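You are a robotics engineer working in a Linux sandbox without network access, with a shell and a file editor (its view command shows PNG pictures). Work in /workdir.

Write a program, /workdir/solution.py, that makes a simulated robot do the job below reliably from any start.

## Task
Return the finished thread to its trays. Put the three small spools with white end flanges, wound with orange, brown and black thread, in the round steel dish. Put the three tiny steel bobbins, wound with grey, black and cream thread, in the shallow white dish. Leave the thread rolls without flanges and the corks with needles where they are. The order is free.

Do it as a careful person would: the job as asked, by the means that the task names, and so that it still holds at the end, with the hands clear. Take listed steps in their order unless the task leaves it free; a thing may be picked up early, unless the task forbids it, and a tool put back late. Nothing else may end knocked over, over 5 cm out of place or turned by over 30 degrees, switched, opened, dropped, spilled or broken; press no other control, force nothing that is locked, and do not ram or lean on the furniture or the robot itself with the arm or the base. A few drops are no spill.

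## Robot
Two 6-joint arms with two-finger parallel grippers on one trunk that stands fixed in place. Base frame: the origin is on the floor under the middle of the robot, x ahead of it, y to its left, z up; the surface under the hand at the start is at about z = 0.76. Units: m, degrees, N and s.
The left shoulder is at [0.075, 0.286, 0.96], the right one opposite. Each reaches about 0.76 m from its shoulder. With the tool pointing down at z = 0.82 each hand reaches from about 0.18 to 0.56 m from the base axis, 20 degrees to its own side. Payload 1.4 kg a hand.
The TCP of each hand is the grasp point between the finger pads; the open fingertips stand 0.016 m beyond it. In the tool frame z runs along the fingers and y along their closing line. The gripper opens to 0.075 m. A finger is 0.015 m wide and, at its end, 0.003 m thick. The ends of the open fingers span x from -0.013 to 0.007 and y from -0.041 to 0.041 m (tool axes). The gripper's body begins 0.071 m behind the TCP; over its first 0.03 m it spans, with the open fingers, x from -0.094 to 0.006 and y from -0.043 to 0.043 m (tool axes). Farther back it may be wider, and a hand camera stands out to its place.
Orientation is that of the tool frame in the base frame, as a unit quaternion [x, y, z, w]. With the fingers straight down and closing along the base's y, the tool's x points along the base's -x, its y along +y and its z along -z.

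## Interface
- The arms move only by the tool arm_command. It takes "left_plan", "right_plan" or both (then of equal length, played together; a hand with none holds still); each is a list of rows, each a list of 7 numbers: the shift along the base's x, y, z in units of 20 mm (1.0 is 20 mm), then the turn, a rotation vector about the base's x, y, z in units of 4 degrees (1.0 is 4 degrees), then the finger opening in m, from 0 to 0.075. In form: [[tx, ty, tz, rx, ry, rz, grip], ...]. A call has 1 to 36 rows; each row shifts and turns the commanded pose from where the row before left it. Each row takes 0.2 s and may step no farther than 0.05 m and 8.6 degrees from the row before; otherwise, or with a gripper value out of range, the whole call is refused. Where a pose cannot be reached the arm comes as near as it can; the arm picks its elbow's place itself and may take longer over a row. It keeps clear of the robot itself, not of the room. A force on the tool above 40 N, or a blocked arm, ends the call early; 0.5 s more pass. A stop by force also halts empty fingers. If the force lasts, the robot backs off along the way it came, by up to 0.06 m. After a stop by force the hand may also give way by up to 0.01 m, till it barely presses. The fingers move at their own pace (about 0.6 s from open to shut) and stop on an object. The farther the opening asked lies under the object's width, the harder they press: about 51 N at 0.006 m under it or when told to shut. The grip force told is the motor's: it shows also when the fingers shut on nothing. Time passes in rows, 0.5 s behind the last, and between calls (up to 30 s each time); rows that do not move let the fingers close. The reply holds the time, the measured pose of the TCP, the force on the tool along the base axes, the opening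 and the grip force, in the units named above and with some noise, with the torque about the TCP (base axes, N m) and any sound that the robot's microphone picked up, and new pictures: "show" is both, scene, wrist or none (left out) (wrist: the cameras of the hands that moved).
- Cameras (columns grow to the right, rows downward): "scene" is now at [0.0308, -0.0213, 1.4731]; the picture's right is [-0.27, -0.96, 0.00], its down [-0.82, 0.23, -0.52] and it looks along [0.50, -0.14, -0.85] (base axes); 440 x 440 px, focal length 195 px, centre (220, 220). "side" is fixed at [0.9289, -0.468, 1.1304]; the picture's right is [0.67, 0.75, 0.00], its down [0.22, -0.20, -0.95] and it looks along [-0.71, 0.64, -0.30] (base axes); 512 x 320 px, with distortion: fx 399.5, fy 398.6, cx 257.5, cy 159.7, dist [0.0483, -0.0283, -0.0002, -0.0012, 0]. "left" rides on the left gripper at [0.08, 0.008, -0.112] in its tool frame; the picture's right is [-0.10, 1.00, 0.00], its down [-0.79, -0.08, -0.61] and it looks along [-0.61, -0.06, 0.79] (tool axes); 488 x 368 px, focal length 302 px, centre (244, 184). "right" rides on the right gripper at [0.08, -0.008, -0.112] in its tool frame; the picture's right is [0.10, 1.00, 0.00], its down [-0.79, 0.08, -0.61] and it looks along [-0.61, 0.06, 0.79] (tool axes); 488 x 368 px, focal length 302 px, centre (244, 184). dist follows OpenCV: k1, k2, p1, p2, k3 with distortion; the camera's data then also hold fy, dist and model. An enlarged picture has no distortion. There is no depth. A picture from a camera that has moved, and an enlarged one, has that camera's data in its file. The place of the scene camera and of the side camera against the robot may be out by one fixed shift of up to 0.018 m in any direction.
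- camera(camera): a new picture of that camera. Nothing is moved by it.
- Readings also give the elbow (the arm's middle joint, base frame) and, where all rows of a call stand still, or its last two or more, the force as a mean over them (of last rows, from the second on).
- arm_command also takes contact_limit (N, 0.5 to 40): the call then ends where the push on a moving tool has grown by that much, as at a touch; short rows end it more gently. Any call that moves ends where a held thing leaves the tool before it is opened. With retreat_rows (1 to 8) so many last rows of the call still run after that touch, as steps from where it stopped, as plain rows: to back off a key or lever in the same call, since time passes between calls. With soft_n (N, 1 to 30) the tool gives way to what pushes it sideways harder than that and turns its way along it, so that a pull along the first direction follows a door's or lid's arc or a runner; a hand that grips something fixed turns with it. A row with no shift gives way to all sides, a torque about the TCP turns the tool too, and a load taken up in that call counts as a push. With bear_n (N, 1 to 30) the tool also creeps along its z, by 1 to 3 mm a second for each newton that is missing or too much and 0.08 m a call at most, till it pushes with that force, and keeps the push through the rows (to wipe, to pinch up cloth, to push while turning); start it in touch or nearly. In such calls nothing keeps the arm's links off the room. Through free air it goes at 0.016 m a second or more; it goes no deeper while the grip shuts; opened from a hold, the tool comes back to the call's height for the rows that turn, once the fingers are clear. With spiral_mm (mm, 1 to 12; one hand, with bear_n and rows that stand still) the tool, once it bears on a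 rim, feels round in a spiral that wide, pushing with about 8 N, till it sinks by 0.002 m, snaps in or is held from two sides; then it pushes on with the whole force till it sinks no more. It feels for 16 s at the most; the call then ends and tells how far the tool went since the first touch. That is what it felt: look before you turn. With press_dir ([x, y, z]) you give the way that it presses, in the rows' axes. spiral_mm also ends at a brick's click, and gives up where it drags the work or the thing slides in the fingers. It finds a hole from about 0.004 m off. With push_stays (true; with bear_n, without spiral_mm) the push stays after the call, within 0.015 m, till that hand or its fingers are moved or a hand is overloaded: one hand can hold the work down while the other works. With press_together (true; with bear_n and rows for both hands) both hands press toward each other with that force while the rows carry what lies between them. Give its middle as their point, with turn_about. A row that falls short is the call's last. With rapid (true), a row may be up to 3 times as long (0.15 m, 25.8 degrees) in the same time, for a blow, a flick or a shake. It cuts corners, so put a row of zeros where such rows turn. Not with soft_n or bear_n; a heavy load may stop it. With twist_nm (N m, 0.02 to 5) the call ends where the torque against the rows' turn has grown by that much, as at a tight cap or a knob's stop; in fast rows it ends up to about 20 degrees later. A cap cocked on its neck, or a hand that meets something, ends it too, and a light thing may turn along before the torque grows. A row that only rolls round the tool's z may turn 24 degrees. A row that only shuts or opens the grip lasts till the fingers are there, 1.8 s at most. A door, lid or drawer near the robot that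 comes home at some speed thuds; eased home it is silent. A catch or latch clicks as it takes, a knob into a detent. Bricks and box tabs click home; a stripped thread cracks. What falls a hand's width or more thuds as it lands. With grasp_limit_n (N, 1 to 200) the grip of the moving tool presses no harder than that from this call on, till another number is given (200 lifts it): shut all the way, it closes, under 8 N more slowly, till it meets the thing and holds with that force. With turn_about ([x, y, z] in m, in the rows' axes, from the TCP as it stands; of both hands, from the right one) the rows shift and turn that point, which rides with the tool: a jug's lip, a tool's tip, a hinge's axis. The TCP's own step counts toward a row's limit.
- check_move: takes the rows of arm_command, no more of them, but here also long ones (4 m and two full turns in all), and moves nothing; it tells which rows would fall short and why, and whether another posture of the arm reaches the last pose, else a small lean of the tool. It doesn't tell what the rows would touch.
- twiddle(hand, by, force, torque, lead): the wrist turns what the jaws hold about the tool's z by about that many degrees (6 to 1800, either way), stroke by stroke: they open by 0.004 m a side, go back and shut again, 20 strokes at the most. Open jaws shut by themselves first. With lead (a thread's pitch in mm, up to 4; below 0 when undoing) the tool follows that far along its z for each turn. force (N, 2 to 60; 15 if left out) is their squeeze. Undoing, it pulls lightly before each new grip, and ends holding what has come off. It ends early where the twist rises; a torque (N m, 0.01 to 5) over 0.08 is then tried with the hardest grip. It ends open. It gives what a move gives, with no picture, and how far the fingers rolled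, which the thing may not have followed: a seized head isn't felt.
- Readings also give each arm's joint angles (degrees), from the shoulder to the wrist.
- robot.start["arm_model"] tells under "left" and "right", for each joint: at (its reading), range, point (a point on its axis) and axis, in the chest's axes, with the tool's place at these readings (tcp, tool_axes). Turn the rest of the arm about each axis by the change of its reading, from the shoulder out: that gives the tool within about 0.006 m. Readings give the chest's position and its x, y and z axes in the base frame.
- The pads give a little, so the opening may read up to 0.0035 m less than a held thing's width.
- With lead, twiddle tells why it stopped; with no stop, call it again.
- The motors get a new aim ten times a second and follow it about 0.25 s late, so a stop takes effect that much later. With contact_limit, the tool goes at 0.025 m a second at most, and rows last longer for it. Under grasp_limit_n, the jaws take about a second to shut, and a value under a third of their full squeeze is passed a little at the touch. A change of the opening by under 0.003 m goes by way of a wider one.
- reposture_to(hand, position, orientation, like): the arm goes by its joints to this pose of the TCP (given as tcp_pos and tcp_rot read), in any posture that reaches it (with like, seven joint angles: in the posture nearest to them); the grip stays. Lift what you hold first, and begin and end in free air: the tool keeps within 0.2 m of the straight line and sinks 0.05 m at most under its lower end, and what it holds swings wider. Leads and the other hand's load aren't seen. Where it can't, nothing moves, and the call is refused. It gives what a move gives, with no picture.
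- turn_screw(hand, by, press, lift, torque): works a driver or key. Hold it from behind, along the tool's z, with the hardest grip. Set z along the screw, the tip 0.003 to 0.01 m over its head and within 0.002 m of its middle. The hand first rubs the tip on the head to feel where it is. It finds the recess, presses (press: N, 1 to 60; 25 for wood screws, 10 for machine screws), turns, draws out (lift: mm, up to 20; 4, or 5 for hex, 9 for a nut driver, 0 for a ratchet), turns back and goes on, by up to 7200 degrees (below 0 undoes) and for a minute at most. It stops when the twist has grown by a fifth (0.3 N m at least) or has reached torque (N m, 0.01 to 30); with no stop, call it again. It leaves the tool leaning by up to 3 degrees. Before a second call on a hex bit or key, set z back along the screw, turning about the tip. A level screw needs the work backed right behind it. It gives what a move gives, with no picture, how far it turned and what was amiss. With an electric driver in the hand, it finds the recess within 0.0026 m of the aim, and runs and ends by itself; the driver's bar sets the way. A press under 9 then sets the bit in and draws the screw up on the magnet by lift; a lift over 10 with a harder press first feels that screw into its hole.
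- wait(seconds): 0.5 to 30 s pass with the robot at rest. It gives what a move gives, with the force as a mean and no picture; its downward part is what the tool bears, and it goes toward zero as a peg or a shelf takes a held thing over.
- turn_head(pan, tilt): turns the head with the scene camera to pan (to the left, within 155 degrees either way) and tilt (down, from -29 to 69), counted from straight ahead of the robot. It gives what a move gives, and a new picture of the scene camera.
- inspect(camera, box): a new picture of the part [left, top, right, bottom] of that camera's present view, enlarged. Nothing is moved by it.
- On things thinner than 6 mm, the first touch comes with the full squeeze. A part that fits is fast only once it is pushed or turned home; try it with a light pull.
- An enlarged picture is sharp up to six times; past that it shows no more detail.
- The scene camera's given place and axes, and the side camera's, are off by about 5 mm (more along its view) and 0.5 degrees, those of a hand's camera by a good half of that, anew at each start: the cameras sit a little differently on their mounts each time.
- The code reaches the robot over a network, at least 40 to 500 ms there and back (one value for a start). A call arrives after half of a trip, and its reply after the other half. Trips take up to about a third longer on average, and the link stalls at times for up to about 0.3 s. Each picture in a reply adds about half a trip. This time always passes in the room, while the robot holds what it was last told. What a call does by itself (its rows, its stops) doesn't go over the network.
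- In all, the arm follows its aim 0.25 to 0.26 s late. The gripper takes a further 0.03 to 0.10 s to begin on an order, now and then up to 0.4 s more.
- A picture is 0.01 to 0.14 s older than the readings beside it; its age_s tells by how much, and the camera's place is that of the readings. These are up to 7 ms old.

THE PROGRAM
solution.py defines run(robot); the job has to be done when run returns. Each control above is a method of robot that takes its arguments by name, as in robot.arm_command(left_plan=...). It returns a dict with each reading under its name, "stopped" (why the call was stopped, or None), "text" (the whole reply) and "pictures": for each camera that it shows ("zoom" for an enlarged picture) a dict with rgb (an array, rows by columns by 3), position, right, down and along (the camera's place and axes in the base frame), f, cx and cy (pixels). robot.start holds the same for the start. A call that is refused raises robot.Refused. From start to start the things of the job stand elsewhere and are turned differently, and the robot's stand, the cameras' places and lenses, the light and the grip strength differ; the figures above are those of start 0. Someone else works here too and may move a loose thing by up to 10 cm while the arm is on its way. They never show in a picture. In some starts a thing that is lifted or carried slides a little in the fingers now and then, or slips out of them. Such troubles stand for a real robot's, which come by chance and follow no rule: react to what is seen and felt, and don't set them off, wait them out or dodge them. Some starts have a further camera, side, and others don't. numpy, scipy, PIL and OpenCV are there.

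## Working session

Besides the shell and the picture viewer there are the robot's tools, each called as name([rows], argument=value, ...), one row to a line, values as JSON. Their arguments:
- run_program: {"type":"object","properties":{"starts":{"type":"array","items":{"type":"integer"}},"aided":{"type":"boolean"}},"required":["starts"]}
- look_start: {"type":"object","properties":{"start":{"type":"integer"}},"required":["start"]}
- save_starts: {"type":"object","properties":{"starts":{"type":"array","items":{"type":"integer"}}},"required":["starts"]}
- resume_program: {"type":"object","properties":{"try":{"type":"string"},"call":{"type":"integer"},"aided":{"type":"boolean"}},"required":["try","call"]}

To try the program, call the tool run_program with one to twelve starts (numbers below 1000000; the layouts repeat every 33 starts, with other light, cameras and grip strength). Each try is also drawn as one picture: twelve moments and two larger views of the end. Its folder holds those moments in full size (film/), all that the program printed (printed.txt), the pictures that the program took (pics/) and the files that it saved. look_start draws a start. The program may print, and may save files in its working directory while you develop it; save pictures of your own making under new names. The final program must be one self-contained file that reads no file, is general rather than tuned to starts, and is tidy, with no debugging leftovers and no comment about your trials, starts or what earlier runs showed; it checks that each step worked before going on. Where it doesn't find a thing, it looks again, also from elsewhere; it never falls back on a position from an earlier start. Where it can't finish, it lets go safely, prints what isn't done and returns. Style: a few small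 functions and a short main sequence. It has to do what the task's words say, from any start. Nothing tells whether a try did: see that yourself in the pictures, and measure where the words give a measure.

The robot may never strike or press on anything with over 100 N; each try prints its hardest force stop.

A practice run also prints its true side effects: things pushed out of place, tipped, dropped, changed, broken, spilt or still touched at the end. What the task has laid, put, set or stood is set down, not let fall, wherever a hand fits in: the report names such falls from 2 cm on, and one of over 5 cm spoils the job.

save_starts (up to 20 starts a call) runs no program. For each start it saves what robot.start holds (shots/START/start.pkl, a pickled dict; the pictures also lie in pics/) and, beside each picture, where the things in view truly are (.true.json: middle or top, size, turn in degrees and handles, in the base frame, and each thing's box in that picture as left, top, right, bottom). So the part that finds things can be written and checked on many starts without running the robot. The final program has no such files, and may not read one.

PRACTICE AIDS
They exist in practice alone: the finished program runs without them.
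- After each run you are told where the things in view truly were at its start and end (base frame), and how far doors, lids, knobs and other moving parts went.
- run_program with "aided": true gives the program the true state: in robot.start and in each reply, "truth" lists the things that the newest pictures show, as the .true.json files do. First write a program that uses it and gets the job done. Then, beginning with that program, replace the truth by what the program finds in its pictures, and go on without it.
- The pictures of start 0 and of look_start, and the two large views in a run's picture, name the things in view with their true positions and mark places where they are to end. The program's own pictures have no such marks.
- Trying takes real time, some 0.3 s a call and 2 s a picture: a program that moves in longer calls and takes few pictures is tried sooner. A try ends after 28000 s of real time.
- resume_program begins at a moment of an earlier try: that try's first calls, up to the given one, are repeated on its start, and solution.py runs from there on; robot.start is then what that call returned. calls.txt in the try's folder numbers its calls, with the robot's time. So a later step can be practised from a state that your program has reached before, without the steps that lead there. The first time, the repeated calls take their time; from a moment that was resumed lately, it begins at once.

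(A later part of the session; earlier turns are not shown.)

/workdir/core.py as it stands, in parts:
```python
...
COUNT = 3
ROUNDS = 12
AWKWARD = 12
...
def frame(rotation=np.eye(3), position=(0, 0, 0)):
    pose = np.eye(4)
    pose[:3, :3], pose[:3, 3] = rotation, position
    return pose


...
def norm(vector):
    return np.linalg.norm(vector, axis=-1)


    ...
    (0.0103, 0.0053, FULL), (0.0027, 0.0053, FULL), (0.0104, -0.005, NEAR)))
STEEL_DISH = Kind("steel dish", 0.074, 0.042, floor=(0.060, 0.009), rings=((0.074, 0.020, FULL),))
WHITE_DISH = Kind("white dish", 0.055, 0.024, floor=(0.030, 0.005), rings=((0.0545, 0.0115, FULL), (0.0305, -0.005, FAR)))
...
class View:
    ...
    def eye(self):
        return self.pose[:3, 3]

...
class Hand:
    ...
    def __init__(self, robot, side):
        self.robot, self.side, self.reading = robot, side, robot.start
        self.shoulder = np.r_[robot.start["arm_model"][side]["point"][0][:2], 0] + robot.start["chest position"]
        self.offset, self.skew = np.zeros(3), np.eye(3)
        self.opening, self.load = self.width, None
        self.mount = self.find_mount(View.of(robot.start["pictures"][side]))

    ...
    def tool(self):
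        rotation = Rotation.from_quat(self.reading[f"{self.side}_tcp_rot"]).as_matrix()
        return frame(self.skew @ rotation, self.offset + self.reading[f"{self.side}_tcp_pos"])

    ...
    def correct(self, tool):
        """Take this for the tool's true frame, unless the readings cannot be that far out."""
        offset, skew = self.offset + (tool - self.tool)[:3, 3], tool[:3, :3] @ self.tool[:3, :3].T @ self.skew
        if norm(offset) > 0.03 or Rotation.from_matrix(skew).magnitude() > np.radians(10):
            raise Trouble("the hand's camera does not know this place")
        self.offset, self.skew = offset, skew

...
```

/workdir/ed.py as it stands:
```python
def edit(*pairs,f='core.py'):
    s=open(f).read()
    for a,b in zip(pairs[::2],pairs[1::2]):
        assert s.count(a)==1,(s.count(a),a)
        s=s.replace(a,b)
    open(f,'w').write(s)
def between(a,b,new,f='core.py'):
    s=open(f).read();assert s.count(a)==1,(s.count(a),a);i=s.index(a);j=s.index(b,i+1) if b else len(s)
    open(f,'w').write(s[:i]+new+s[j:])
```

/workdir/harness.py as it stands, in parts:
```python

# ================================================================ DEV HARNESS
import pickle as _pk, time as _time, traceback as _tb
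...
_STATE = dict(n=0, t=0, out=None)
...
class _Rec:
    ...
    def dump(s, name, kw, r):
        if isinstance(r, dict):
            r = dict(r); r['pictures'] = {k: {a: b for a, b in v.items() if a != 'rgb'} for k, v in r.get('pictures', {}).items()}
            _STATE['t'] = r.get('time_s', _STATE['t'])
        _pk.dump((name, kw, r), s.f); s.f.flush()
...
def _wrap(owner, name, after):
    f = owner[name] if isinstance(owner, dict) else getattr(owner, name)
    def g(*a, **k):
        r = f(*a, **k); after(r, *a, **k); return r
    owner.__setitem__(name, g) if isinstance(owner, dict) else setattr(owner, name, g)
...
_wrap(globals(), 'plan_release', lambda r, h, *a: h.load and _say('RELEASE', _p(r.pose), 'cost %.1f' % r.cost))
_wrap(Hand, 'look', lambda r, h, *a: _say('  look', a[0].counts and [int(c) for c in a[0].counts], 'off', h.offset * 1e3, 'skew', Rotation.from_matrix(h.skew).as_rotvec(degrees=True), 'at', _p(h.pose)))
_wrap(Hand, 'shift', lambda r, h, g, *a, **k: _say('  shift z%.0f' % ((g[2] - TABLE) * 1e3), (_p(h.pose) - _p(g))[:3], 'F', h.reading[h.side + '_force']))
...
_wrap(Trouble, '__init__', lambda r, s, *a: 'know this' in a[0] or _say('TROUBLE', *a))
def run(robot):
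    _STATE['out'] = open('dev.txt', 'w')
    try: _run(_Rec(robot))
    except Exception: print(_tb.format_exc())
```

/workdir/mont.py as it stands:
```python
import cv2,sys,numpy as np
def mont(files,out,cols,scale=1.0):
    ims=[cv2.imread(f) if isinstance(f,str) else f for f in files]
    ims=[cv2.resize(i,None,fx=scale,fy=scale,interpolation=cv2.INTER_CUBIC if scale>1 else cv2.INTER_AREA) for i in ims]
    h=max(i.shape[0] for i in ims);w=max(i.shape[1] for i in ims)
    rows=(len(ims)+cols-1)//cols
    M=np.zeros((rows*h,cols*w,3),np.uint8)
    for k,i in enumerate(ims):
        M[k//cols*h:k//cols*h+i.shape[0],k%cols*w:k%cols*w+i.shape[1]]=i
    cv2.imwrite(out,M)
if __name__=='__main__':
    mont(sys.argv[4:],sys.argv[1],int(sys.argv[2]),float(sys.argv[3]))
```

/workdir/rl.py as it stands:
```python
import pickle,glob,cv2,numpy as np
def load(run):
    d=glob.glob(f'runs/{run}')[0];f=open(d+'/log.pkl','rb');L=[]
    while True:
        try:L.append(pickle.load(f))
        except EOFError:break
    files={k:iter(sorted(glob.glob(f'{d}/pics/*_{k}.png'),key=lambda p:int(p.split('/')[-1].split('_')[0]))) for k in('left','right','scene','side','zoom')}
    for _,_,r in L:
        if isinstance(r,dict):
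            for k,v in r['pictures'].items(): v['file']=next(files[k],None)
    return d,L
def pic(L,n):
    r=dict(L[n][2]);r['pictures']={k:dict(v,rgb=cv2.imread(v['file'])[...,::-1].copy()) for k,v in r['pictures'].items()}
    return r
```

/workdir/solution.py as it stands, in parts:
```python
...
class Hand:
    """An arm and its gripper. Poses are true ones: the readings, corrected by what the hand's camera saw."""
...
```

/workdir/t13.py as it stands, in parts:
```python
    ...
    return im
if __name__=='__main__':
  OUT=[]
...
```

run_program(starts=[0,27], aided=true)

```text
start 0: the program ran to its end; ended at 611 s after 325 calls; force stops 0; side effects: none; picture: runs/009_start0/film.png
truly, at the start (base frame, m): thread spool middle [0.382, -0.053, 0.777], turned -96.0 degrees; bobbin dish middle [0.455, 0.08, 0.781], turned -90.0 degrees; thread spool middle [0.526, -0.048, 0.777], turned -94.0 degrees; thread spool middle [0.461, -0.053, 0.777], turned -96.0 degrees; bobbin middle [0.527, -0.156, 0.77], turned -86.0 degrees; button dish middle [0.59, 0.06, 0.772], turned -90.0 degrees; bobbin middle [0.491, -0.154, 0.77], turned -75.0 degrees; bobbin middle [0.419, -0.139, 0.766], turned 147.0 degrees; sewing needle middle [0.346, -0.161, 0.787], turned 56.0 degrees; sewing needle middle [0.341, -0.152, 0.785], turned 57.0 degrees; sewing needle middle [0.344, -0.166, 0.781], turned 56.0 degrees; printed needle cork middle [0.295, -0.161, 0.775], turned 64.0 degrees; sewing needle middle [0.339, -0.171, 0.779], turned 57.0 degrees; sewing needle middle [0.345, -0.158, 0.78], turned 56.0 degrees; linen thread roll middle [0.302, -0.112, 0.777], turned -102.0 degrees; sewing needle middle [0.344, -0.148, 0.777], turned 57.0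 degrees
truly, at the end (base frame, m): thread spool middle [0.424, 0.086, 0.791], turned 150.0 degrees; bobbin dish middle [0.455, 0.08, 0.781], turned -90.0 degrees; thread spool middle [0.526, -0.048, 0.777], turned -94.0 degrees; thread spool middle [0.465, 0.05, 0.791], turned -123.0 degrees; bobbin middle [0.527, -0.156, 0.77], turned -86.0 degrees; button dish middle [0.59, 0.06, 0.772], turned -90.0 degrees; bobbin middle [0.491, -0.154, 0.77], turned -75.0 degrees; bobbin middle [0.419, -0.139, 0.766], turned 147.0 degrees; thread end middle [0.504, -0.096, 0.76]; thread end middle [0.498, -0.103, 0.76]; wrapped thread roll middle [0.61, -0.097, 0.79], turned -90.0 degrees; zip tape middle [0.354, -0.361, 0.763], turned to -0.0 degrees (shut 0.0, open 100.0); zip pull middle [0.323, -0.391, 0.765], turned to -0.0 degrees (shut 0.0, open 165.0); thread end middle [0.421, -0.08, 0.76]; zip tape middle [0.351, -0.339, 0.762], turned to 0.0 degrees (shut 0.0, open 100.0); zip tape middle [0.369, -0.394, 0.761], turned to 0.0 degrees (shut 0.0, open 100.0)
truly, parts that move: zip pull turns from 0 (shut) to 165 (open) degrees: -0 at the start, -0 to -0 on the way, -0 at the end; zip tape turns from 0 (shut) to 100 (open) degrees: -0 at the start, -0 to -0 on the way, -0 at the end; zip slider slides from 0 (shut) to 312 (open) mm: -0 at the start, -0 to -0 on the way, -0 at the end; zip tape turns from 0 (shut) to 100 (open) degrees: 0 at the start, 0 to 0 on the way, 0 at the end; zip tape turns from 0 (shut) to 100 (open) degrees: 0 at the start, 0 to 0 on the way, 0 at the end; zip tape turns from 0 (shut) to 100 (open) degrees: 0 at the start, 0 to 0 on the way, 0 at the end; zip tape turns from 0 (shut) to 100 (open) degrees: -0 at the start, -0 to 0.8 on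 the way, -0 at the end; zip tape turns from 0 (shut) to 100 (open) degrees: 0.1 at the start, 0.1 to 0.1 on the way, 0.1 at the end
the spool is not where it was
the spool is not where it was
the spool is not where it was
the spool is not where it was
the spool is not where it was
the spool is not where it was
the spool is not where it was
the spool is not where it was
the spool is not where it was
the spool is not where it was

start 27: the program ran to its end; ended at 484 s after 302 calls; force stops 0; side effects: spool black is still touched; picture: runs/009_start27/film.png
truly, at the start (base frame, m): thread spool middle [0.382, -0.003, 0.777], turned -96.0 degrees; bobbin dish middle [0.455, 0.13, 0.781], turned -90.0 degrees; thread spool middle [0.526, 0.002, 0.777], turned -94.0 degrees; thread spool middle [0.461, -0.003, 0.777], turned -96.0 degrees; bobbin middle [0.527, -0.106, 0.77], turned -86.0 degrees; button dish middle [0.59, 0.11, 0.772], turned -90.0 degrees; bobbin middle [0.491, -0.104, 0.77], turned -75.0 degrees; bobbin middle [0.451, -0.062, 0.766], turned -109.0 degrees; printed needle cork middle [0.295, -0.111, 0.775], turned 64.0 degrees; linen thread roll middle [0.302, -0.062, 0.777], turned -102.0 degrees; sewing needle middle [0.341, -0.102, 0.785], turned 57.0 degrees; sewing needle middle [0.346, -0.111, 0.787], turned 56.0 degrees; sewing needle middle [0.344, -0.116, 0.781], turned 56.0 degrees; sewing needle middle [0.339, -0.121, 0.779], turned 57.0 degrees; sewing needle middle [0.345, -0.108, 0.78], turned 56.0 degrees; zip pull middle [0.255, -0.14, 0.765], turned to -0.0 degrees (shut 0.0, open 165.0)
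truly, at the end (base frame, m): thread spool middle [0.42, 0.108, 0.791], turned -138.0 degrees; bobbin dish middle [0.455, 0.13, 0.781], turned -90.0 degrees; thread spool middle [0.526, 0.002, 0.777], turned -94.0 degrees; thread spool middle [0.459, 0.152, 0.885], turned -68.0 degrees; bobbin middle [0.527, -0.106, 0.77], turned -86.0 degrees; button dish middle [0.59, 0.11, 0.772], turned -90.0 degrees; bobbin middle [0.491, -0.104, 0.77], turned -75.0 degrees; bobbin middle [0.451, -0.062, 0.766], turned -109.0 degrees; zip pull middle [0.323, -0.341, 0.765], turned to -0.0 degrees (shut 0.0, open 165.0); zip slider middle [0.312, -0.341, 0.762], slid to -0.0 (shut 0.0, open 0.312); zip tape middle [0.309, -0.342, 0.762], turned to 0.0 degrees (shut 0.0, open 100.0); zip tape middle [0.369, -0.344, 0.761], turned to 0.0 degrees (shut 0.0, open 100.0); zip tape middle [0.354, -0.311, 0.763], turned to -0.0 degrees (shut 0.0, open 100.0); zip tape middle [0.286, -0.309, 0.764], turned to 0.0 degrees (shut 0.0, open 100.0); zip tape middle [0.351, -0.289, 0.762], turned to 0.0 degrees (shut 0.0, open 100.0); zip tape middle [0.29, -0.285, 0.763], turned to -0.0 degrees (shut 0.0, open 100.0)
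truly, parts that move: zip pull turns from 0 (shut) to 165 (open) degrees: -0 at the start, -0 to -0 on the way, -0 at the end; zip slider slides from 0 (shut) to 312 (open) mm: -0 at the start, -0 to -0 on the way, -0 at the end; zip tape turns from 0 (shut) to 100 (open) degrees: 0 at the start, 0 to 0 on the way, 0 at the end; zip tape turns from 0 (shut) to 100 (open) degrees: 0 at the start, 0 to 0 on the way, 0 at the end; zip tape turns from 0 (shut) to 100 (open) degrees: -0 at the start, -0 to -0 on the way, -0 at the end; zip tape turns from 0 (shut) to 100 (open) degrees: 0 at the start, 0 to 0 on the way, 0 at the end; zip tape turns from 0 (shut) to 100 (open) degrees: 0 at the start, 0 to 0 on the way, 0 at the end; zip tape turns from 0 (shut) to 100 (open) degrees: -0 at the start, -0 to -0 on the way, -0 at the end
the steel dish is not where it was
the hand's camera does not know this place
the steel dish is not where it was
the steel dish is not where it was
the steel dish is not where it was
the steel dish is not where it was
the steel dish is not where it was
the steel dish is not where it was
the steel dish is not where it was
the steel dish is not where it was
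the steel dish is not where it was
```

```bash
cd /workdir; head -52 runs/009_start0/dev.txt | cut -c1-230 | sed 's/ at \[.*//'; echo; head -50 runs/009_start27/dev.txt | grep -v shift | cut -c1-150 | sed 's/ at \[.*//'
```

```text
[1 3s]   shift z264 [-0.7  0.6  0.7] F [-0.1, 0.8, -0.8]
[3 11s]   shift z263 [-0.7 -0.9  1.3] F [-1.5, -0.3, -0.7]
[22 21s] SCENE (40, 58) st[452.7  82.4  21. ]U 0.50 | wh[586.8  62.5  12. ]U 0.80 | sp[457.4 -50.   17. ]173/0 9.21 | sp[378.7 -51.1  17. ]173/0 7.84 | sp[522.5 -44.8  17. ]175/0 5.56 | bo[ 415.7 -136.7    5.5]U 7.87 | bo[ 523.5 -
[22 21s] GRASP left [376.7 -49.4  25.5  -6.9 -17.7  -1.9] open 51 cost 1.6
[22 21s]   shift z129 [0. 0. 0.] F [-2.5, 0.6, -0.2]
[25 45s]   look [100, 122, 136] off [-0.   6.7 -7.5] skew [ 3.4 -0.8  0.6]
[25 45s]   fit spool [-0.6  0.7  0.3] 0.59 0.48
[27 50s]   look [97, 96, 107] off [-0.6  6.5 -8. ] skew [ 3.2 -0.3  0.4]
[27 50s]   fit spool [-0.8  1.3  0.4] 0.60 0.55
[29 55s]   shift z60 [ 1.1 -0.2  1.5] F [1.2, -0.5, 0.4]
[30 56s]   look [106, 101, 113] off [-0.7  6.4 -7.8] skew [ 3.4 -0.5  0.6]
[30 56s]   fit spool [-0.7  1.4  0.5] 0.59 0.54
[32 62s]   shift z58 [-0.5 -0.6  1.7] F [-3.1, 3.4, 0.2]
[34 67s]   shift z26 [-1.   0.8 -2.5] F [1.4, -1.3, 0.4]
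[35 69s]   grip 0.0 -> 33.1 [375.8 -48.1  23.   -6.7 -18.   -1.5]
[35 69s] RELEASE [ 423.4   89.4   34.9 -118.8  -10.7   -3.9] cost 0.6
[36 74s]   shift z85 [-1.1  1.1 -3.3] F [7.8, -5.9, -0.7]
[38 81s]   look [13, 16, 19] off [ 0.   5.  -8.2] skew [ 3.4 -0.5  0.6]
[38 81s]   fit steel dish [-2.3  2.7 -6.9] 0.85 0.43
[41 90s]   shift z60 [-2.   1.8 -4.1] F [0.4, -0.9, -0.8]
[42 91s]   look None off [ 2.3  2.4 -1.3] skew [ 3.4 -0.5  0.6]
[42 91s]   fit steel dish [ 0.1 -0.4  0.6] 0.85 0.74
[43 95s]   shift z35 [ 1.1 -0.9  3.7] F [-0.3, -0.5, -0.4]
[44 96s]   grip 42.1 -> 42.3 [ 424.4   88.4   38.5 -119.2  -10.3   -3.6]
[45 99s]   shift z68 [ 0.7  0.3 -2.3] F [3.8, -1.8, 0.4]
[64 113s] SCENE (40, 58) st[452.6  82.5  21. ]U 0.45 | wh[586.8  62.5  12. ]U 0.79 | sp[457.4 -50.1  17. ]173/0 8.83 | sp[522.3 -44.9  17. ]175/0 6.34 | sp[422.9  88.7  26. ]60/0 6.18 | bo[ 415.6 -136.8    5.5]U 8.47 | bo[ 523.4 -
[64 113s] GRASP right [454.9 -50.2  21.8  -6.    3.9  -5.6] open 51 cost 0.5
[64 113s]   shift z128 [0. 0. 0.] F [-2.6, 1.7, -0.9]
[67 134s]   look [154, 144, 148] off [-3.1  0.1 -2. ] skew [-1.2 -0.1  1.5]
[67 134s]   fit spool [ 0.1 -0.2 -0.5] 0.73 0.63
[69 138s]   look [111, 82, 88] off [-3.3  0.9 -2.6] skew [-1.5 -0.2  1.6]
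[69 138s]   fit spool [ 0.  -0.2 -0.7] 0.68 0.61
[70 142s]   shift z58 [-0.7  0.2 -0.7] F [-1.4, -0.5, 1.2]
[71 142s]   look [105, 83, 91] off [-3.4  0.4 -2.6] skew [-1.4 -0.2  1.6]
[71 142s]   fit spool [-0.1  0.1 -0.2] 0.66 0.55
[71 142s]   shift z56 [-0.5 -0.9  1. ] F [0.9, 0.0, 0.0]
[73 149s]   shift z22 [-0.6 -1.5 -2.8] F [-2.9, -0.5, -0.7]
[74 151s]   grip 0.0 -> 33.0 [454.5 -51.6  19.9  -6.    3.5  -5.3]
[74 151s] RELEASE [461.8  51.   33.5 148.6 -12.9   2.4] cost 1.8
[75 155s]   shift z83 [-1.3  0.8 -1.4] F [2.6, 0.9, -0.4]
[77 164s]   look [25, 25, 25] off [-3.3  0.3 -2.4] skew [-1.4 -0.2  1.6]
[77 164s]   fit steel dish [-3.2  0.8  4.4] 0.78 0.72
[80 172s]   shift z58 [ 0.   0.7 -1.8] F [3.5, 2.8, 0.5]
[81 173s]   look [33, 21, 22] off [-0.1 -0.4 -6.9] skew [-1.4 -0.2  1.6]
[81 173s]   fit steel dish [ 0.2 -0.1 -1.9] 0.65 0.56
[82 177s]   shift z33 [0.6 0.5 2.3] F [0.9, 1.1, 0.6]
[83 178s]   grip 42.0 -> 42.2 [462.3  51.7  35.7 148.8 -13.4   2.5]
[84 181s]   shift z65 [-1.1 -0.3 -4.4] F [1.8, 2.2, -0.2]
[104 197s] SCENE (40, 58) st[452.7  82.6  21. ]U 0.43 | wh[586.7  62.5  12. ]U 0.79 | sp[463.8  52.3  26. ]147/0 8.73 | sp[522.5 -44.7  17. ]176/0 8.60 | sp[422.9  88.8  26. ]60/0 5.06 | bo[ 415.7 -136.8    5.5]U 8.08 | bo[ 523.4 
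[104 197s] GRASP left [518.2 -44.1  20.9  -4.   -5.6 -32.9] open 51 cost 1.5
[104 197s]   shift z132 [0. 0. 0.] F [0.8, 0.0, 0.4]
[107 219s]   look [101, 130, 142] off [-5.4  4.4 -2. ] skew [ 3.8 -0.3  1.1]

[22 22s] SCENE (40, 58) st[454.8 130.2  21. ]U 0.43 | wh[589.1 110.3  12. ]U 0.79 | sp[459.1  -2.5  17. ]174/0 10.87 | sp[380.3  -3.4  17. ]174/0 7.83
[22 22s] GRASP right [380.2  -5.2  22.1  85.3   0.3   1.6] open 67 cost 2.1
[25 47s]   look [41, 33, 27] off [0. 0. 0.] skew [0. 0. 0.]
[25 47s]   fit spool [ 8.3 10.3  3.3] 0.57 0.24
[27 51s]   look [38, 19, 17] off [ -8.3 -10.3  -3.3] skew [0. 0. 0.]
[27 51s]   fit spool [-2.3 -0.7  1.2] 0.69 0.47
[29 56s]   look [29, 18, 13] off [-6.  -9.6 -4.5] skew [ 0. -0.  0.]
[29 56s]   fit spool [-0.2  0.1  2.8] 0.70 0.37
[32 64s]   grip 0.0 -> 50.7 [381.   -4.7  23.8  85.4   0.1   1.6]
[32 64s] RELEASE [424.3 103.6  32.7  45.3   3.8 -26.7] cost 0.5
[35 74s]   look [41, 41, 45] off [ -2.5 -11.5  -5.2] skew [-0.5  4.5 -1.8]
[35 74s]   fit steel dish [0.2 0.8 0.3] 0.47 0.34
[39 83s]   look [29, 28, 24] off [ -2.7 -12.3  -5.5] skew [-0.5  4.5 -1.8]
[39 83s]   fit steel dish [-3.2 -1.4  2.8] 0.65 0.59
[41 89s]   grip 59.7 -> 59.2 [425.3 104.7  36.7  45.3   3.9 -27.9]
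[61 105s] SCENE (40, 58) st[454.7 130.2  21. ]U 0.48 | wh[589.1 110.2  12. ]U 0.76 | sp[459.   -2.6  17. ]174/0 10.49 | sp[524.3   2.4  17. ]175/0 5.9
[61 105s] GRASP left [455.9  -1.9  21.4  -5.9  -5.5 -13.5] open 50 cost 0.7
[64 126s]   look [159, 217, 207] off [-5.4 -0.4 -0.8] skew [-1.  0.  5.]
[64 126s]   fit spool [ 0.2 -0.1 -0.3] 0.79 0.65
[66 130s]   look [119, 120, 136] off [-7.2 -1.  -0.8] skew [-0.8 -0.1  5. ]
[66 130s]   fit spool [-0.2 -0.1 -0.3] 0.72 0.61
[69 137s]   look [103, 113, 118] off [-6.7 -0.9 -1. ] skew [-0.8 -0.   4.9]
[69 137s]   fit spool [ 0.1 -0.1 -0.3] 0.75 0.59
[72 145s]   grip 0.0 -> 33.3 [455.6  -1.1  20.8  -6.2  -5.5 -13.7]
[72 145s] RELEASE [482.4 124.4  33.8 -17.1  -1.4  -9.4] cost 0.7
[75 154s]   look [79, 81, 77] off [-6.3 -0.1 -0.3] skew [-0.6 -0.3  4.8]
[75 154s]   fit steel dish [-0.7 -1.1  0.4] 0.89 0.65
[78 161s]   look [70, 35, 41] off [-9.4  3.6  1.4] skew [-0.3 -0.8  5.1]
[78 161s]   fit steel dish [ 4.3 -8.3 -0.7] 0.54 0.02
[78 161s] TROUBLE the steel dish is not where it was
[98 175s] SCENE (40, 58) st[454.7 130.1  21. ]U 0.46 | wh[589.1 110.2  12. ]U 0.79 | sp[524.5   2.7  17. ]176/0 7.45 | bo[ 525.1 -106.2   10.4]4/0 9.4
[98 175s] RELEASE [ 450.8  101.2   34.5 -109.6    1.2   -7.8] cost 0.7
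```

```bash
cd /workdir && sed -n 50,140p runs/009_start0/dev.txt | grep -E "look|fit|GRASP" | sed 's/ at \[.*//' | head -20; echo; sed -n 50,140p runs/009_start27/dev.txt | grep -E "look|fit|REL" | sed 's/ at \[.*//' | head -16
cat > replay.py <<'E'
"""Replays a logged run through its own solution.py and stores what each look saw."""
import sys,os,types,pickle,io
from rl import *
class End(BaseException):pass
class Fake:
    class Refused(Exception):pass
    def __init__(s,L): s.L,s.n=L,0;s.start=pic(L,0)
    def __getattr__(s,name):
        def call(**kw):
            s.n+=1
            if s.n>=len(s.L) or s.L[s.n][0]!=name: raise End
            return pic(s.L,s.n)
        return call
E
python - <<'E'
from rl import *
from mont import mont
d,L=load('009_start0');d,M=load('009_start27')
f=lambda L,n:next(iter(L[n][2]['pictures'].values()))['file']
mont([f(L,107),f(M,78),f(M,25),f(L,38),f(M,75),f(L,81)],'v/a.png',3,1)
E
```

```text
[104 197s] GRASP left [518.2 -44.1  20.9  -4.   -5.6 -32.9] open 51 cost 1.5
[107 219s]   look [101, 130, 142] off [-5.4  4.4 -2. ] skew [ 3.8 -0.3  1.1]
[107 219s]   fit spool [-2.6  6.4 -0.2] 0.46 0.22
[109 223s]   look [22, 31, 27] off [-2.7 -1.9 -1.8] skew [ 3.8 -0.3  1.1]
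[109 223s]   fit spool [-6.4 12.3  0.3] 0.24 0.16
[129 240s] GRASP left [518.2 -44.   20.8  -3.5  -5.4 -33. ] open 51 cost 4.5
[132 263s]   look [49, 28, 35] off [-2.7 -1.9 -1.8] skew [ 3.8 -0.3  1.1]
[132 263s]   fit spool [-7.6 16.4 -0.2] 0.27 0.18
[152 279s] GRASP right [521.9 -48.3  22.1  85.8  -6.  -21.4] open 63 cost 3.8
[155 302s]   look [48, 57, 57] off [-2.  -0.1 -0.9] skew [-1.4  0.4  1.2]
[155 302s]   fit spool [-5.5  0.3  0.1] 0.49 0.29
[157 306s]   look [25, 16, 27] off [ 3.5 -0.5 -1. ] skew [-1.4  0.4  1.2]
[157 306s]   fit spool [ 6.1 -2.   1.2] 0.56 0.29
[160 313s]   look [13, 10, 13] off [-2.6  1.5 -2.2] skew [-1.4  0.4  1.2]
[160 313s]   fit spool [ 7.9 -4.  -0.6] 0.33 0.17
[180 329s] GRASP left [522.4 -40.1  21.6 -90.5   6.3 -36.2] open 63 cost 5.9
[183 354s]   look [67, 94, 105] off [-2.7 -1.9 -1.8] skew [ 3.8 -0.3  1.1]
[183 354s]   fit spool [5.3 2.2 0.1] 0.47 0.19
[203 371s] GRASP left [518.2 -44.1  20.9  -4.   -5.6 -32.6] open 51 cost 7.5
[206 394s]   look [50, 52, 51] off [-2.7 -1.9 -1.8] skew [ 3.8 -0.3  1.1]

[100 193s]   look [31, 39, 55] off [-9.4  3.6  1.4] skew [-0.3 -0.8  5.1]
[100 193s]   fit steel dish [ 7.4 -2.2  0.8] 0.68 0.27
[104 203s]   look None off [-16.8   5.8   0.6] skew [-0.3 -0.8  5.1]
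[104 203s]   fit steel dish [14.2  6.1 -3.3] 0.54 0.39
[124 220s] RELEASE [458.7 101.9  33.6 -70.7   0.   -9.9] cost 0.7
[126 236s]   look [64, 43, 67] off [-16.8   5.8   0.6] skew [-0.3 -0.8  5.1]
[126 236s]   fit steel dish [19.6  4.2  0.5] 0.21 0.18
[146 252s] RELEASE [483.2 132.1  34.2  11.    0.5  -8.5] cost 0.7
[148 267s]   look [36, 24, 22] off [-16.8   5.8   0.6] skew [-0.3 -0.8  5.1]
[148 267s]   fit steel dish [-29.  -16.5   3.5] 0.34 0.16
[168 282s] RELEASE [482.  136.2  33.3  18.8   1.5 -10.5] cost 0.7
[170 297s]   look [31, 24, 18] off [-16.8   5.8   0.6] skew [-0.3 -0.8  5.1]
[170 297s]   fit steel dish [-2.5 -4.7  2. ] 0.23 -0.01
[190 312s] RELEASE [483.6 125.7  34.5 -18.6  -5.8  -7.5] cost 0.7
[192 328s]   look [66, 46, 61] off [-16.8   5.8   0.6] skew [-0.3 -0.8  5.1]
[192 328s]   fit steel dish [ 7.7 -1.7  1. ] 0.28 0.11
```

View /workdir/v/a.png

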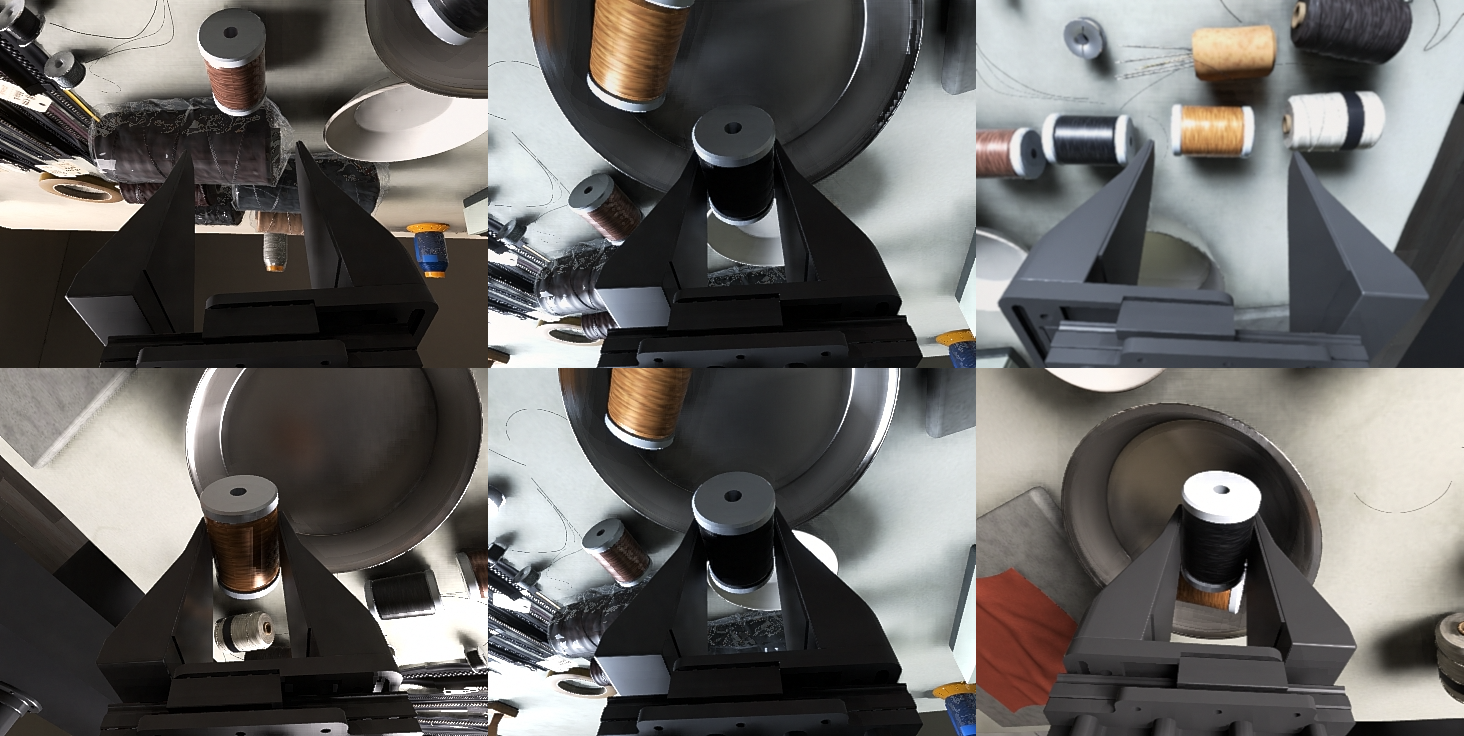

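```bash
cd /workdir && python - <<'E'
from ed import *
edit("floor=(0.060, 0.009)","floor=(0.062, 0.014)",
"self.offset, self.skew = np.zeros(3), np.eye(3)","self.offset, self.skew = np.zeros(3), Rotation.identity()",
'''        rotation = Rotation.from_quat(self.reading[f"{self.side}_tcp_rot"]).as_matrix()
        return frame(self.skew @ rotation, self.offset''','''        rotation = self.skew * Rotation.from_quat(self.reading[f"{self.side}_tcp_rot"])
        return frame(rotation.as_matrix(), self.offset''',
'''        offset, skew = self.offset + (tool - self.tool)[:3, 3], tool[:3, :3] @ self.tool[:3, :3].T @ self.skew
        if norm(offset) > 0.03 or Rotation.from_matrix(skew).magnitude() > np.radians(10):''','''        offset = self.offset + (tool - self.tool)[:3, 3]
        skew = Rotation.from_matrix(tool[:3, :3] @ self.tool[:3, :3].T) * self.skew
        if norm(offset) > 0.03 or skew.magnitude() > np.radians(10):''',"ROUNDS = 12","ROUNDS = 10")
edit("Rotation.from_matrix(h.skew).as_rotvec","h.skew.as_rotvec",f='harness.py')
E
cat core.py harness.py > solution.py; python -c "import solution"
```

```text
(no output)
```

run_program(starts=[0,27,8,20], aided=true)

```text
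start 0: the program ran to its end; ended at 580 s after 303 calls; force stops 0; side effects: none; picture: runs/010_start0/film.png
truly, at the start (base frame, m): thread spool middle [0.382, -0.053, 0.777], turned -96.0 degrees; bobbin dish middle [0.455, 0.08, 0.781], turned -90.0 degrees; thread spool middle [0.526, -0.048, 0.777], turned -94.0 degrees; thread spool middle [0.461, -0.053, 0.777], turned -96.0 degrees; bobbin middle [0.527, -0.156, 0.77], turned -86.0 degrees; button dish middle [0.59, 0.06, 0.772], turned -90.0 degrees; bobbin middle [0.491, -0.154, 0.77], turned -75.0 degrees; bobbin middle [0.419, -0.139, 0.766], turned 147.0 degrees; sewing needle middle [0.346, -0.161, 0.787], turned 56.0 degrees; sewing needle middle [0.341, -0.152, 0.785], turned 57.0 degrees; sewing needle middle [0.344, -0.166, 0.781], turned 56.0 degrees; printed needle cork middle [0.295, -0.161, 0.775], turned 64.0 degrees; sewing needle middle [0.339, -0.171, 0.779], turned 57.0 degrees; sewing needle middle [0.345, -0.158, 0.78], turned 56.0 degrees; linen thread roll middle [0.302, -0.112, 0.777], turned -102.0 degrees; sewing needle middle [0.344, -0.148, 0.777], turned 57.0 degrees
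truly, at the end (base frame, m): thread spool middle [0.489, 0.066, 0.791], turned 149.0 degrees; bobbin dish middle [0.455, 0.08, 0.781], turned -90.0 degrees; thread spool middle [0.423, 0.076, 0.791], turned -68.0 degrees; thread spool middle [0.457, 0.116, 0.791], turned -137.0 degrees; bobbin middle [0.566, 0.068, 0.774], turned -154.0 degrees; button dish middle [0.589, 0.059, 0.772], turned -89.0 degrees; bobbin middle [0.594, 0.075, 0.779], turned -169.0 degrees; bobbin middle [0.584, 0.055, 0.774], turned -120.0 degrees; bag lining middle [0.384, 0.366, 0.775], its own corners [[0.277, 0.485, 0.774], [0.282, 0.253, 0.774], [0.475, 0.252, 0.776], [0.47, 0.485, 0.776]], 100% lying open; zip pull middle [0.323, -0.391, 0.765], turned to -0.0 degrees (shut 0.0, open 165.0); zip tape middle [0.354, -0.361, 0.763], turned to -0.0 degrees (shut 0.0, open 100.0); felt-covered pressing board middle [0.38, 0.37, 0.767], turned -90.0 degrees; zip slider middle [0.312, -0.391, 0.762], slid to -0.0 (shut 0.0, open 0.312); zip tape middle [0.351, -0.339, 0.762], turned to 0.0 degrees (shut 0.0, open 100.0); zip tape middle [0.309, -0.392, 0.762], turned to 0.0 degrees (shut 0.0, open 100.0); zip tape middle [0.369, -0.394, 0.761], turned to 0.0 degrees (shut 0.0, open 100.0)
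truly, parts that move: zip pull turns from 0 (shut) to 165 (open) degrees: -0 at the start, -0 to -0 on the way, -0 at the end; zip tape turns from 0 (shut) to 100 (open) degrees: -0 at the start, -0 to -0 on the way, -0 at the end; zip slider slides from 0 (shut) to 312 (open) mm: -0 at the start, -0 to -0 on the way, -0 at the end; zip tape turns from 0 (shut) to 100 (open) degrees: 0 at the start, 0 to 0 on the way, 0 at the end; zip tape turns from 0 (shut) to 100 (open) degrees: 0 at the start, 0 to 0 on the way, 0 at the end; zip tape turns from 0 (shut) to 100 (open) degrees: 0 at the start, 0 to 0 on the way, 0 at the end; zip tape turns from 0 (shut) to 100 (open) degrees: -0 at the start, -0.5 to 0.8 on the way, 0 at the end; zip tape turns from 0 (shut) to 100 (open) degrees: 0.1 at the start, 0.1 to 0.1 on the way, 0.1 at the end
the steel dish is not where it was
the steel dish is not where it was

start 27: the program ran to its end; ended at 523 s after 287 calls; force stops 0; side effects: bobbin cream is still touched; picture: runs/010_start27/film.png
truly, at the start (base frame, m): thread spool middle [0.382, -0.003, 0.777], turned -96.0 degrees; bobbin dish middle [0.455, 0.13, 0.781], turned -90.0 degrees; thread spool middle [0.526, 0.002, 0.777], turned -94.0 degrees; thread spool middle [0.461, -0.003, 0.777], turned -96.0 degrees; bobbin middle [0.527, -0.106, 0.77], turned -86.0 degrees; button dish middle [0.59, 0.11, 0.772], turned -90.0 degrees; bobbin middle [0.491, -0.104, 0.77], turned -75.0 degrees; bobbin middle [0.451, -0.062, 0.766], turned -109.0 degrees; printed needle cork middle [0.295, -0.111, 0.775], turned 64.0 degrees; linen thread roll middle [0.302, -0.062, 0.777], turned -102.0 degrees; sewing needle middle [0.341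, -0.102, 0.785], turned 57.0 degrees; sewing needle middle [0.346, -0.111, 0.787], turned 56.0 degrees; sewing needle middle [0.344, -0.116, 0.781], turned 56.0 degrees; sewing needle middle [0.339, -0.121, 0.779], turned 57.0 degrees; sewing needle middle [0.345, -0.108, 0.78], turned 56.0 degrees; zip pull middle [0.255, -0.14, 0.765], turned to -0.0 degrees (shut 0.0, open 165.0)
truly, at the end (base frame, m): thread spool middle [0.491, 0.128, 0.791], turned -176.0 degrees; bobbin dish middle [0.455, 0.13, 0.781], turned -90.0 degrees; thread spool middle [0.431, 0.158, 0.791], turned -68.0 degrees; thread spool middle [0.449, 0.099, 0.791], turned -66.0 degrees; bobbin middle [0.527, -0.106, 0.77], turned -86.0 degrees; button dish middle [0.59, 0.11, 0.772], turned -90.0 degrees; bobbin middle [0.491, -0.104, 0.77], turned -75.0 degrees; bobbin middle [0.584, 0.087, 0.886], turned -15.0 degrees; bag lining middle [0.384, 0.416, 0.775], its own corners [[0.277, 0.535, 0.774], [0.282, 0.303, 0.774], [0.475, 0.302, 0.776], [0.47, 0.535, 0.776]], 100% lying open; felt-covered pressing board middle [0.38, 0.42, 0.767], turned -90.0 degrees; wrapped thread roll middle [0.707, 0.052, 0.789], turned -90.0 degrees; wrapped thread roll middle [0.61, -0.047, 0.79], turned -90.0 degrees; waxed thread roll middle [0.685, -0.096, 0.787], turned -90.0 degrees; wrapped thread roll middle [0.803, 0.058, 0.791], turned -90.0 degrees; zip tape middle [0.526, -0.134, 0.764], turned to -0.2 degrees (shut 0.0, open 100.0); zip tape middle [0.584, -0.141, 0.761], turned to 0.0 degrees (shut 0.0, open 100.0)
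truly, parts that move: zip pull turns from 0 (shut) to 165 (open) degrees: -0 at the start, -0 to -0 on the way, -0 at the end; zip slider slides from 0 (shut) to 312 (open) mm: -0 at the start, -0 to -0 on the way, -0 at the end; zip tape turns from 0 (shut) to 100 (open) degrees: 0 at the start, 0 to 0 on the way, 0 at the end; zip tape turns from 0 (shut) to 100 (open) degrees: 0 at the start, 0 to 0 on the way, 0 at the end; zip tape turns from 0 (shut) to 100 (open) degrees: -0 at the start, -0 to -0 on the way, -0 at the end; zip tape turns from 0 (shut) to 100 (open) degrees: 0 at the start, 0 to 0 on the way, 0 at the end; zip tape turns from 0 (shut) to 100 (open) degrees: 0 at the start, 0 to 0 on the way, 0 at the end; zip tape turns from 0 (shut) to 100 (open) degrees: 0 at the start, 0 to 0 on the way, 0 at the end
the steel dish is not where it was
the steel dish is not where it was
the steel dish is not where it was
the white dish is not where it was
the white dish is not where it was
the white dish is not where it was
the white dish is not where it was

start 8: the program ran to its end; ended at 571 s after 283 calls; force stops 0; side effects: none; picture: runs/010_start8/film.png
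truly, at the start (base frame, m): thread spool middle [0.282, -0.053, 0.777], turned -96.0 degrees; bobbin dish middle [0.355, 0.08, 0.781], turned -90.0 degrees; thread spool middle [0.426, -0.048, 0.777], turned -94.0 degrees; thread spool middle [0.361, -0.053, 0.777], turned -96.0 degrees; bobbin middle [0.427, -0.156, 0.77], turned -86.0 degrees; button dish middle [0.49, 0.06, 0.772], turned -90.0 degrees; bobbin middle [0.391, -0.154, 0.77], turned -75.0 degrees; bobbin middle [0.307, -0.155, 0.766], turned 146.0 degrees; sewing needle middle [0.246, -0.161, 0.787], turned 56.0 degrees; sewing needle middle [0.241, -0.152, 0.785], turned 57.0 degrees; sewing needle middle [0.307, -0.104, 0.785], turned 43.0 degrees; sewing needle middle [0.308, -0.098, 0.785], turned 43.0 degrees; sewing needle middle [0.244, -0.166, 0.781], turned 56.0 degrees; sewing needle middle [0.245, -0.158, 0.78], turned 56.0 degrees; sewing needle middle [0.239, -0.171, 0.779], turned 57.0 degrees; sewing needle middle [0.303, -0.1, 0.779], turned 46.0 degrees
truly, at the end (base frame, m): thread spool middle [0.373, 0.116, 0.791], turned -121.0 degrees; bobbin dish middle [0.355, 0.08, 0.781], turned -90.0 degrees; thread spool middle [0.363, 0.047, 0.791], turned 29.0 degrees; thread spool middle [0.325, 0.091, 0.791], turned 140.0 degrees; bobbin middle [0.493, 0.079, 0.779], turned 126.0 degrees; button dish middle [0.489, 0.058, 0.772], turned -90.0 degrees; bobbin middle [0.479, 0.045, 0.779], turned -128.0 degrees; bobbin middle [0.511, 0.06, 0.774], turned -4.0 degrees; bag lining middle [0.284, 0.366, 0.775], its own corners [[0.177, 0.485, 0.774], [0.182, 0.253, 0.774], [0.375, 0.252, 0.776], [0.37, 0.485, 0.776]], 100% lying open; felt-covered pressing board middle [0.28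, 0.37, 0.767], turned -90.0 degrees; fine metal zip middle [0.317, -0.361, 0.764], turned -90.0 degrees; zip tape middle [0.312, -0.343, 0.762], turned to -0.0 degrees (shut 0.0, open 100.0); zip pull middle [0.378, -0.369, 0.768], turned to -0.0 degrees (shut 0.0, open 165.0); zip tape middle [0.329, -0.402, 0.762], turned to -0.0 degrees (shut 0.0, open 100.0); zip tape middle [0.378, -0.371, 0.765], turned to -0.1 degrees (shut 0.0, open 100.0); long two-way metal zip middle [0.352, -0.332, 0.761], turned -90.0 degrees
truly, parts that move: zip pull turns from 0 (shut) to 165 (open) degrees: -0 at the start, -0 to -0 on the way, -0 at the end; zip tape turns from 0 (shut) to 100 (open) degrees: -0 at the start, -0 to -0 on the way, -0 at the end; zip tape turns from 0 (shut) to 100 (open) degrees: -0 at the start, -0 to -0 on the way, -0 at the end; zip tape turns from 0 (shut) to 100 (open) degrees: -0.1 at the start, -0.1 to -0.1 on the way, -0.1 at the end; zip slider slides from 0 (shut) to 176 (open) mm: 0 at the start, 0 to 0 on the way, 0 at the end; zip tape turns from 0 (shut) to 100 (open) degrees: 0 at the start, 0 to 0 on the way, 0 at the end; zip tape turns from 0 (shut) to 100 (open) degrees: 0 at the start, 0 to 0 on the way, 0 at the end; zip tape turns from 0 (shut) to 100 (open) degrees: -0 at the start, -0 to -0 on the way, -0 at the end
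the bobbin is not where it was

start 20: the program ran to its end; ended at 705 s after 324 calls; force stops 0; side effects: none; picture: runs/010_start20/film.png
truly, at the start (base frame, m): thread spool middle [0.332, 0.047, 0.777], turned -96.0 degrees; bobbin dish middle [0.405, 0.18, 0.781], turned -90.0 degrees; thread spool middle [0.476, 0.052, 0.777], turned -94.0 degrees; thread spool middle [0.411, 0.047, 0.777], turned -96.0 degrees; bobbin middle [0.477, -0.056, 0.77], turned -86.0 degrees; button dish middle [0.54, 0.16, 0.772], turned -90.0 degrees; bobbin middle [0.441, -0.054, 0.77], turned -75.0 degrees; bobbin middle [0.409, -0.006, 0.766], turned 3.0 degrees; sewing needle middle [0.296, -0.061, 0.787], turned 56.0 degrees; sewing needle middle [0.292, -0.052, 0.785], turned 57.0 degrees; sewing needle middle [0.294, -0.066, 0.781], turned 56.0 degrees; sewing needle middle [0.289, -0.071, 0.779], turned 57.0 degrees; sewing needle middle [0.295, -0.058, 0.78], turned 56.0 degrees; printed needle cork middle [0.245, -0.061, 0.775], turned 64.0 degrees; sewing needle middle [0.294, -0.048, 0.777], turned 57.0 degrees; sewing needle middle [0.29, -0.062, 0.774], turned 57.0 degrees
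truly, at the end (base frame, m): thread spool middle [0.365, 0.176, 0.791], turned 176.0 degrees; bobbin dish middle [0.405, 0.18, 0.781], turned -90.0 degrees; thread spool middle [0.407, 0.211, 0.791], turned 163.0 degrees; thread spool middle [0.407, 0.145, 0.791], turned -109.0 degrees; bobbin middle [0.551, 0.148, 0.778], turned -133.0 degrees; button dish middle [0.538, 0.161, 0.772], turned -89.0 degrees; bobbin middle [0.535, 0.177, 0.779], turned -5.0 degrees; bobbin middle [0.558, 0.175, 0.774], turned 35.0 degrees; bag lining middle [0.334, 0.466, 0.775], its own corners [[0.227, 0.585, 0.774], [0.232, 0.353, 0.774], [0.425, 0.352, 0.776], [0.42, 0.585, 0.776]], 100% lying open; zip tape middle [0.319, -0.294, 0.761], turned to 0.0 degrees (shut 0.0, open 100.0); felt-covered pressing board middle [0.33, 0.47, 0.767], turned -90.0 degrees; zip tape middle [0.379, -0.301, 0.762], turned to -0.0 degrees (shut 0.0, open 100.0); zip pull middle [0.273, -0.291, 0.765], turned to -0.0 degrees (shut 0.0, open 165.0); zip tape middle [0.259, -0.291, 0.762], turned to 0.0 degrees (shut 0.0, open 100.0); zip tape middle [0.304, -0.261, 0.763], turned to -0.1 degrees (shut 0.0, open 100.0); fine metal zip middle [0.367, -0.261, 0.764], turned -90.0 degrees
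truly, parts that move: zip tape turns from 0 (shut) to 100 (open) degrees: 0 at the start, 0 to 0 on the way, 0 at the end; zip tape turns from 0 (shut) to 100 (open) degrees: -0 at the start, -0 to -0 on the way, -0 at the end; zip pull turns from 0 (shut) to 165 (open) degrees: -0 at the start, -0 to -0 on the way, -0 at the end; zip slider slides from 0 (shut) to 312 (open) mm: -0 at the start, -0 to -0 on the way, 0 at the end; zip tape turns from 0 (shut) to 100 (open) degrees: 0 at the start, 0 to 0 on the way, 0 at the end; zip tape turns from 0 (shut) to 100 (open) degrees: -0 at the start, -0.1 to -0 on the way, -0.1 at the end; zip tape turns from 0 (shut) to 100 (open) degrees: -0.2 at the start, -0.2 to -0.2 on the way, -0.2 at the end; zip tape turns from 0 (shut) to 100 (open) degrees: 0.8 at the start, 0.8 to 0.8 on the way, 0.8 at the end
the steel dish is not where it was
the steel dish is not where it was
the white dish is not where it was
```

```bash
cd /workdir && python - <<'E'
from ed import *
edit("def run(robot):\n","""def _plain(t): return t and (t.kind.name, t.centre, t.axis, t.score)
def _keep(*a): _pk.dump(a, _STATE['keep']); _STATE['keep'].flush()
_wrap(Head, 'survey', lambda r, *a: _keep('scene', _STATE['n'], [(cv2.imencode('.png', t.rgb)[1], t.pose, t.f, t.centre) for t in r.tops], [_plain(t) for t in [*r.dishes.values(), *r.reels]]))
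_aim = Hand.aim_at
def _aim_at(h, scene, thing, *a, **k):
    _keep('aim', _STATE['n'] + 1, h.side, h.mount, h.offset, h.skew.as_rotvec(), _plain(h.load), _plain(thing))
    return _aim(h, scene, thing, *a, **k)
Hand.aim_at = _aim_at
def run(robot):
    _STATE['keep'] = open('keep.pkl', 'wb')
""",f='harness.py')
E
cat >> replay.py <<'E'
if __name__=='__main__':
    cv2.setNumThreads(1)
    for run in sys.argv[1:]:
        os.chdir('/workdir');d,L=load(run)
        for _,_,r in L:
            for v in r['pictures'].values(): v['file']='/workdir/'+v['file']
        m=types.ModuleType('sol');sys.modules['sol']=m
        src=open(d+'/solution.py').read();src=src[:src.index('# ================================================================ DEV')]
        exec(src+open('harness.py').read(),m.__dict__)
        os.chdir(d)
        try:m.run(Fake(L))
        except End:print('diverged')
E
export OMP_NUM_THREADS=1 OPENBLAS_NUM_THREADS=1; (python replay.py 010_start0 010_start27 >/dev/null & python replay.py 010_start8 010_start20 > /dev/null; wait); for s in 0 27 8 20; do echo == $s; grep -B2 TROUBLE runs/010_start$s/dev.txt | grep -v -e TROUBLE -e '^--' | sed 's/ at \[.*//'; done
```

```text
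== 0
[116 240s]   look [55, 49, 48] off [-2.7 -1.  -3.1] skew [-2.5 -1.9  1.4]
[116 240s]   fit steel dish [-1.2  3.9 -0.3] 0.56 0.18
[138 272s]   look [100, 109, 122] off [-2.6 -0.7 -5. ] skew [-1.6 -0.6  1.2]
[138 272s]   fit steel dish [-1.7  3.  -0.7] 0.51 0.19
== 27
[37 79s]   look [34, 35, 41] off [-7.6  4.6  0.9] skew [-1.5  0.7  4.6]
[37 79s]   fit steel dish [-3.9  0.2  0.9] 0.67 0.00
[59 112s]   look [69, 84, 89] off [-6.8  4.9 -0.9] skew [-1.7  0.2  4.8]
[59 112s]   fit steel dish [-1.1  1.5  1.7] 0.75 0.14
[162 311s]   look [50, 48, 40] off [-5.3  0.7  4.1] skew [-3.7 -1.8  4.2]
[162 311s]   fit steel dish [ 2.6  3.  -0.5] 0.39 0.18
[222 418s]   look [13, 12, 19] off [-0.7 -5.9  1. ] skew [ 1.2  2.8 -3. ]
[222 418s]   fit white dish [14.   2.  -0.9] 0.14 -0.07
[244 453s]   look [10, 13, 17] off [-0.7 -5.9  1. ] skew [ 1.2  2.8 -3. ]
[244 453s]   fit white dish [ 2.1 -1.  -0.2] 0.02 -0.00
[265 488s]   look [7, 9, 13] off [-0.7 -5.9  1. ] skew [ 1.2  2.8 -3. ]
[265 488s]   fit white dish [-15.1  18.8   0.8] 0.07 0.00
[287 522s]   look None off [-0.7 -5.9  1. ] skew [ 1.2  2.8 -3. ]
[287 522s]   fit white dish [-0.2 28.9  0.7] 0.12 -0.01
== 8
[181 378s]   look [43, 29, 48] off [5.9 0.9 1.2] skew [-0.3 -0.9 -0.9]
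[181 378s]   fit bobbin [ 8.7 15.2 -0.1] 1.01 -0.22
== 20
[72 168s]   look [145, 114, 137] off [ 3.4 -2.9  1.7] skew [ 0.7 -0.   2.9]
[72 168s]   fit steel dish [ 0.7  1.3 -0.8] 0.56 0.08
[97 214s]   look [99, 94, 90] off [ 2.9 -2.5  2. ] skew [0.8 0.  2.8]
[97 214s]   fit steel dish [ 0.7  1.  -0.4] 0.61 -0.20
[277 623s]   look [6, 34, 32] off [-3.7 -9.2  1.4] skew [ 0.9 -0.6  0.2]
[277 623s]   fit white dish [-1.8 -0.1  1. ] 0.28 0.17
```

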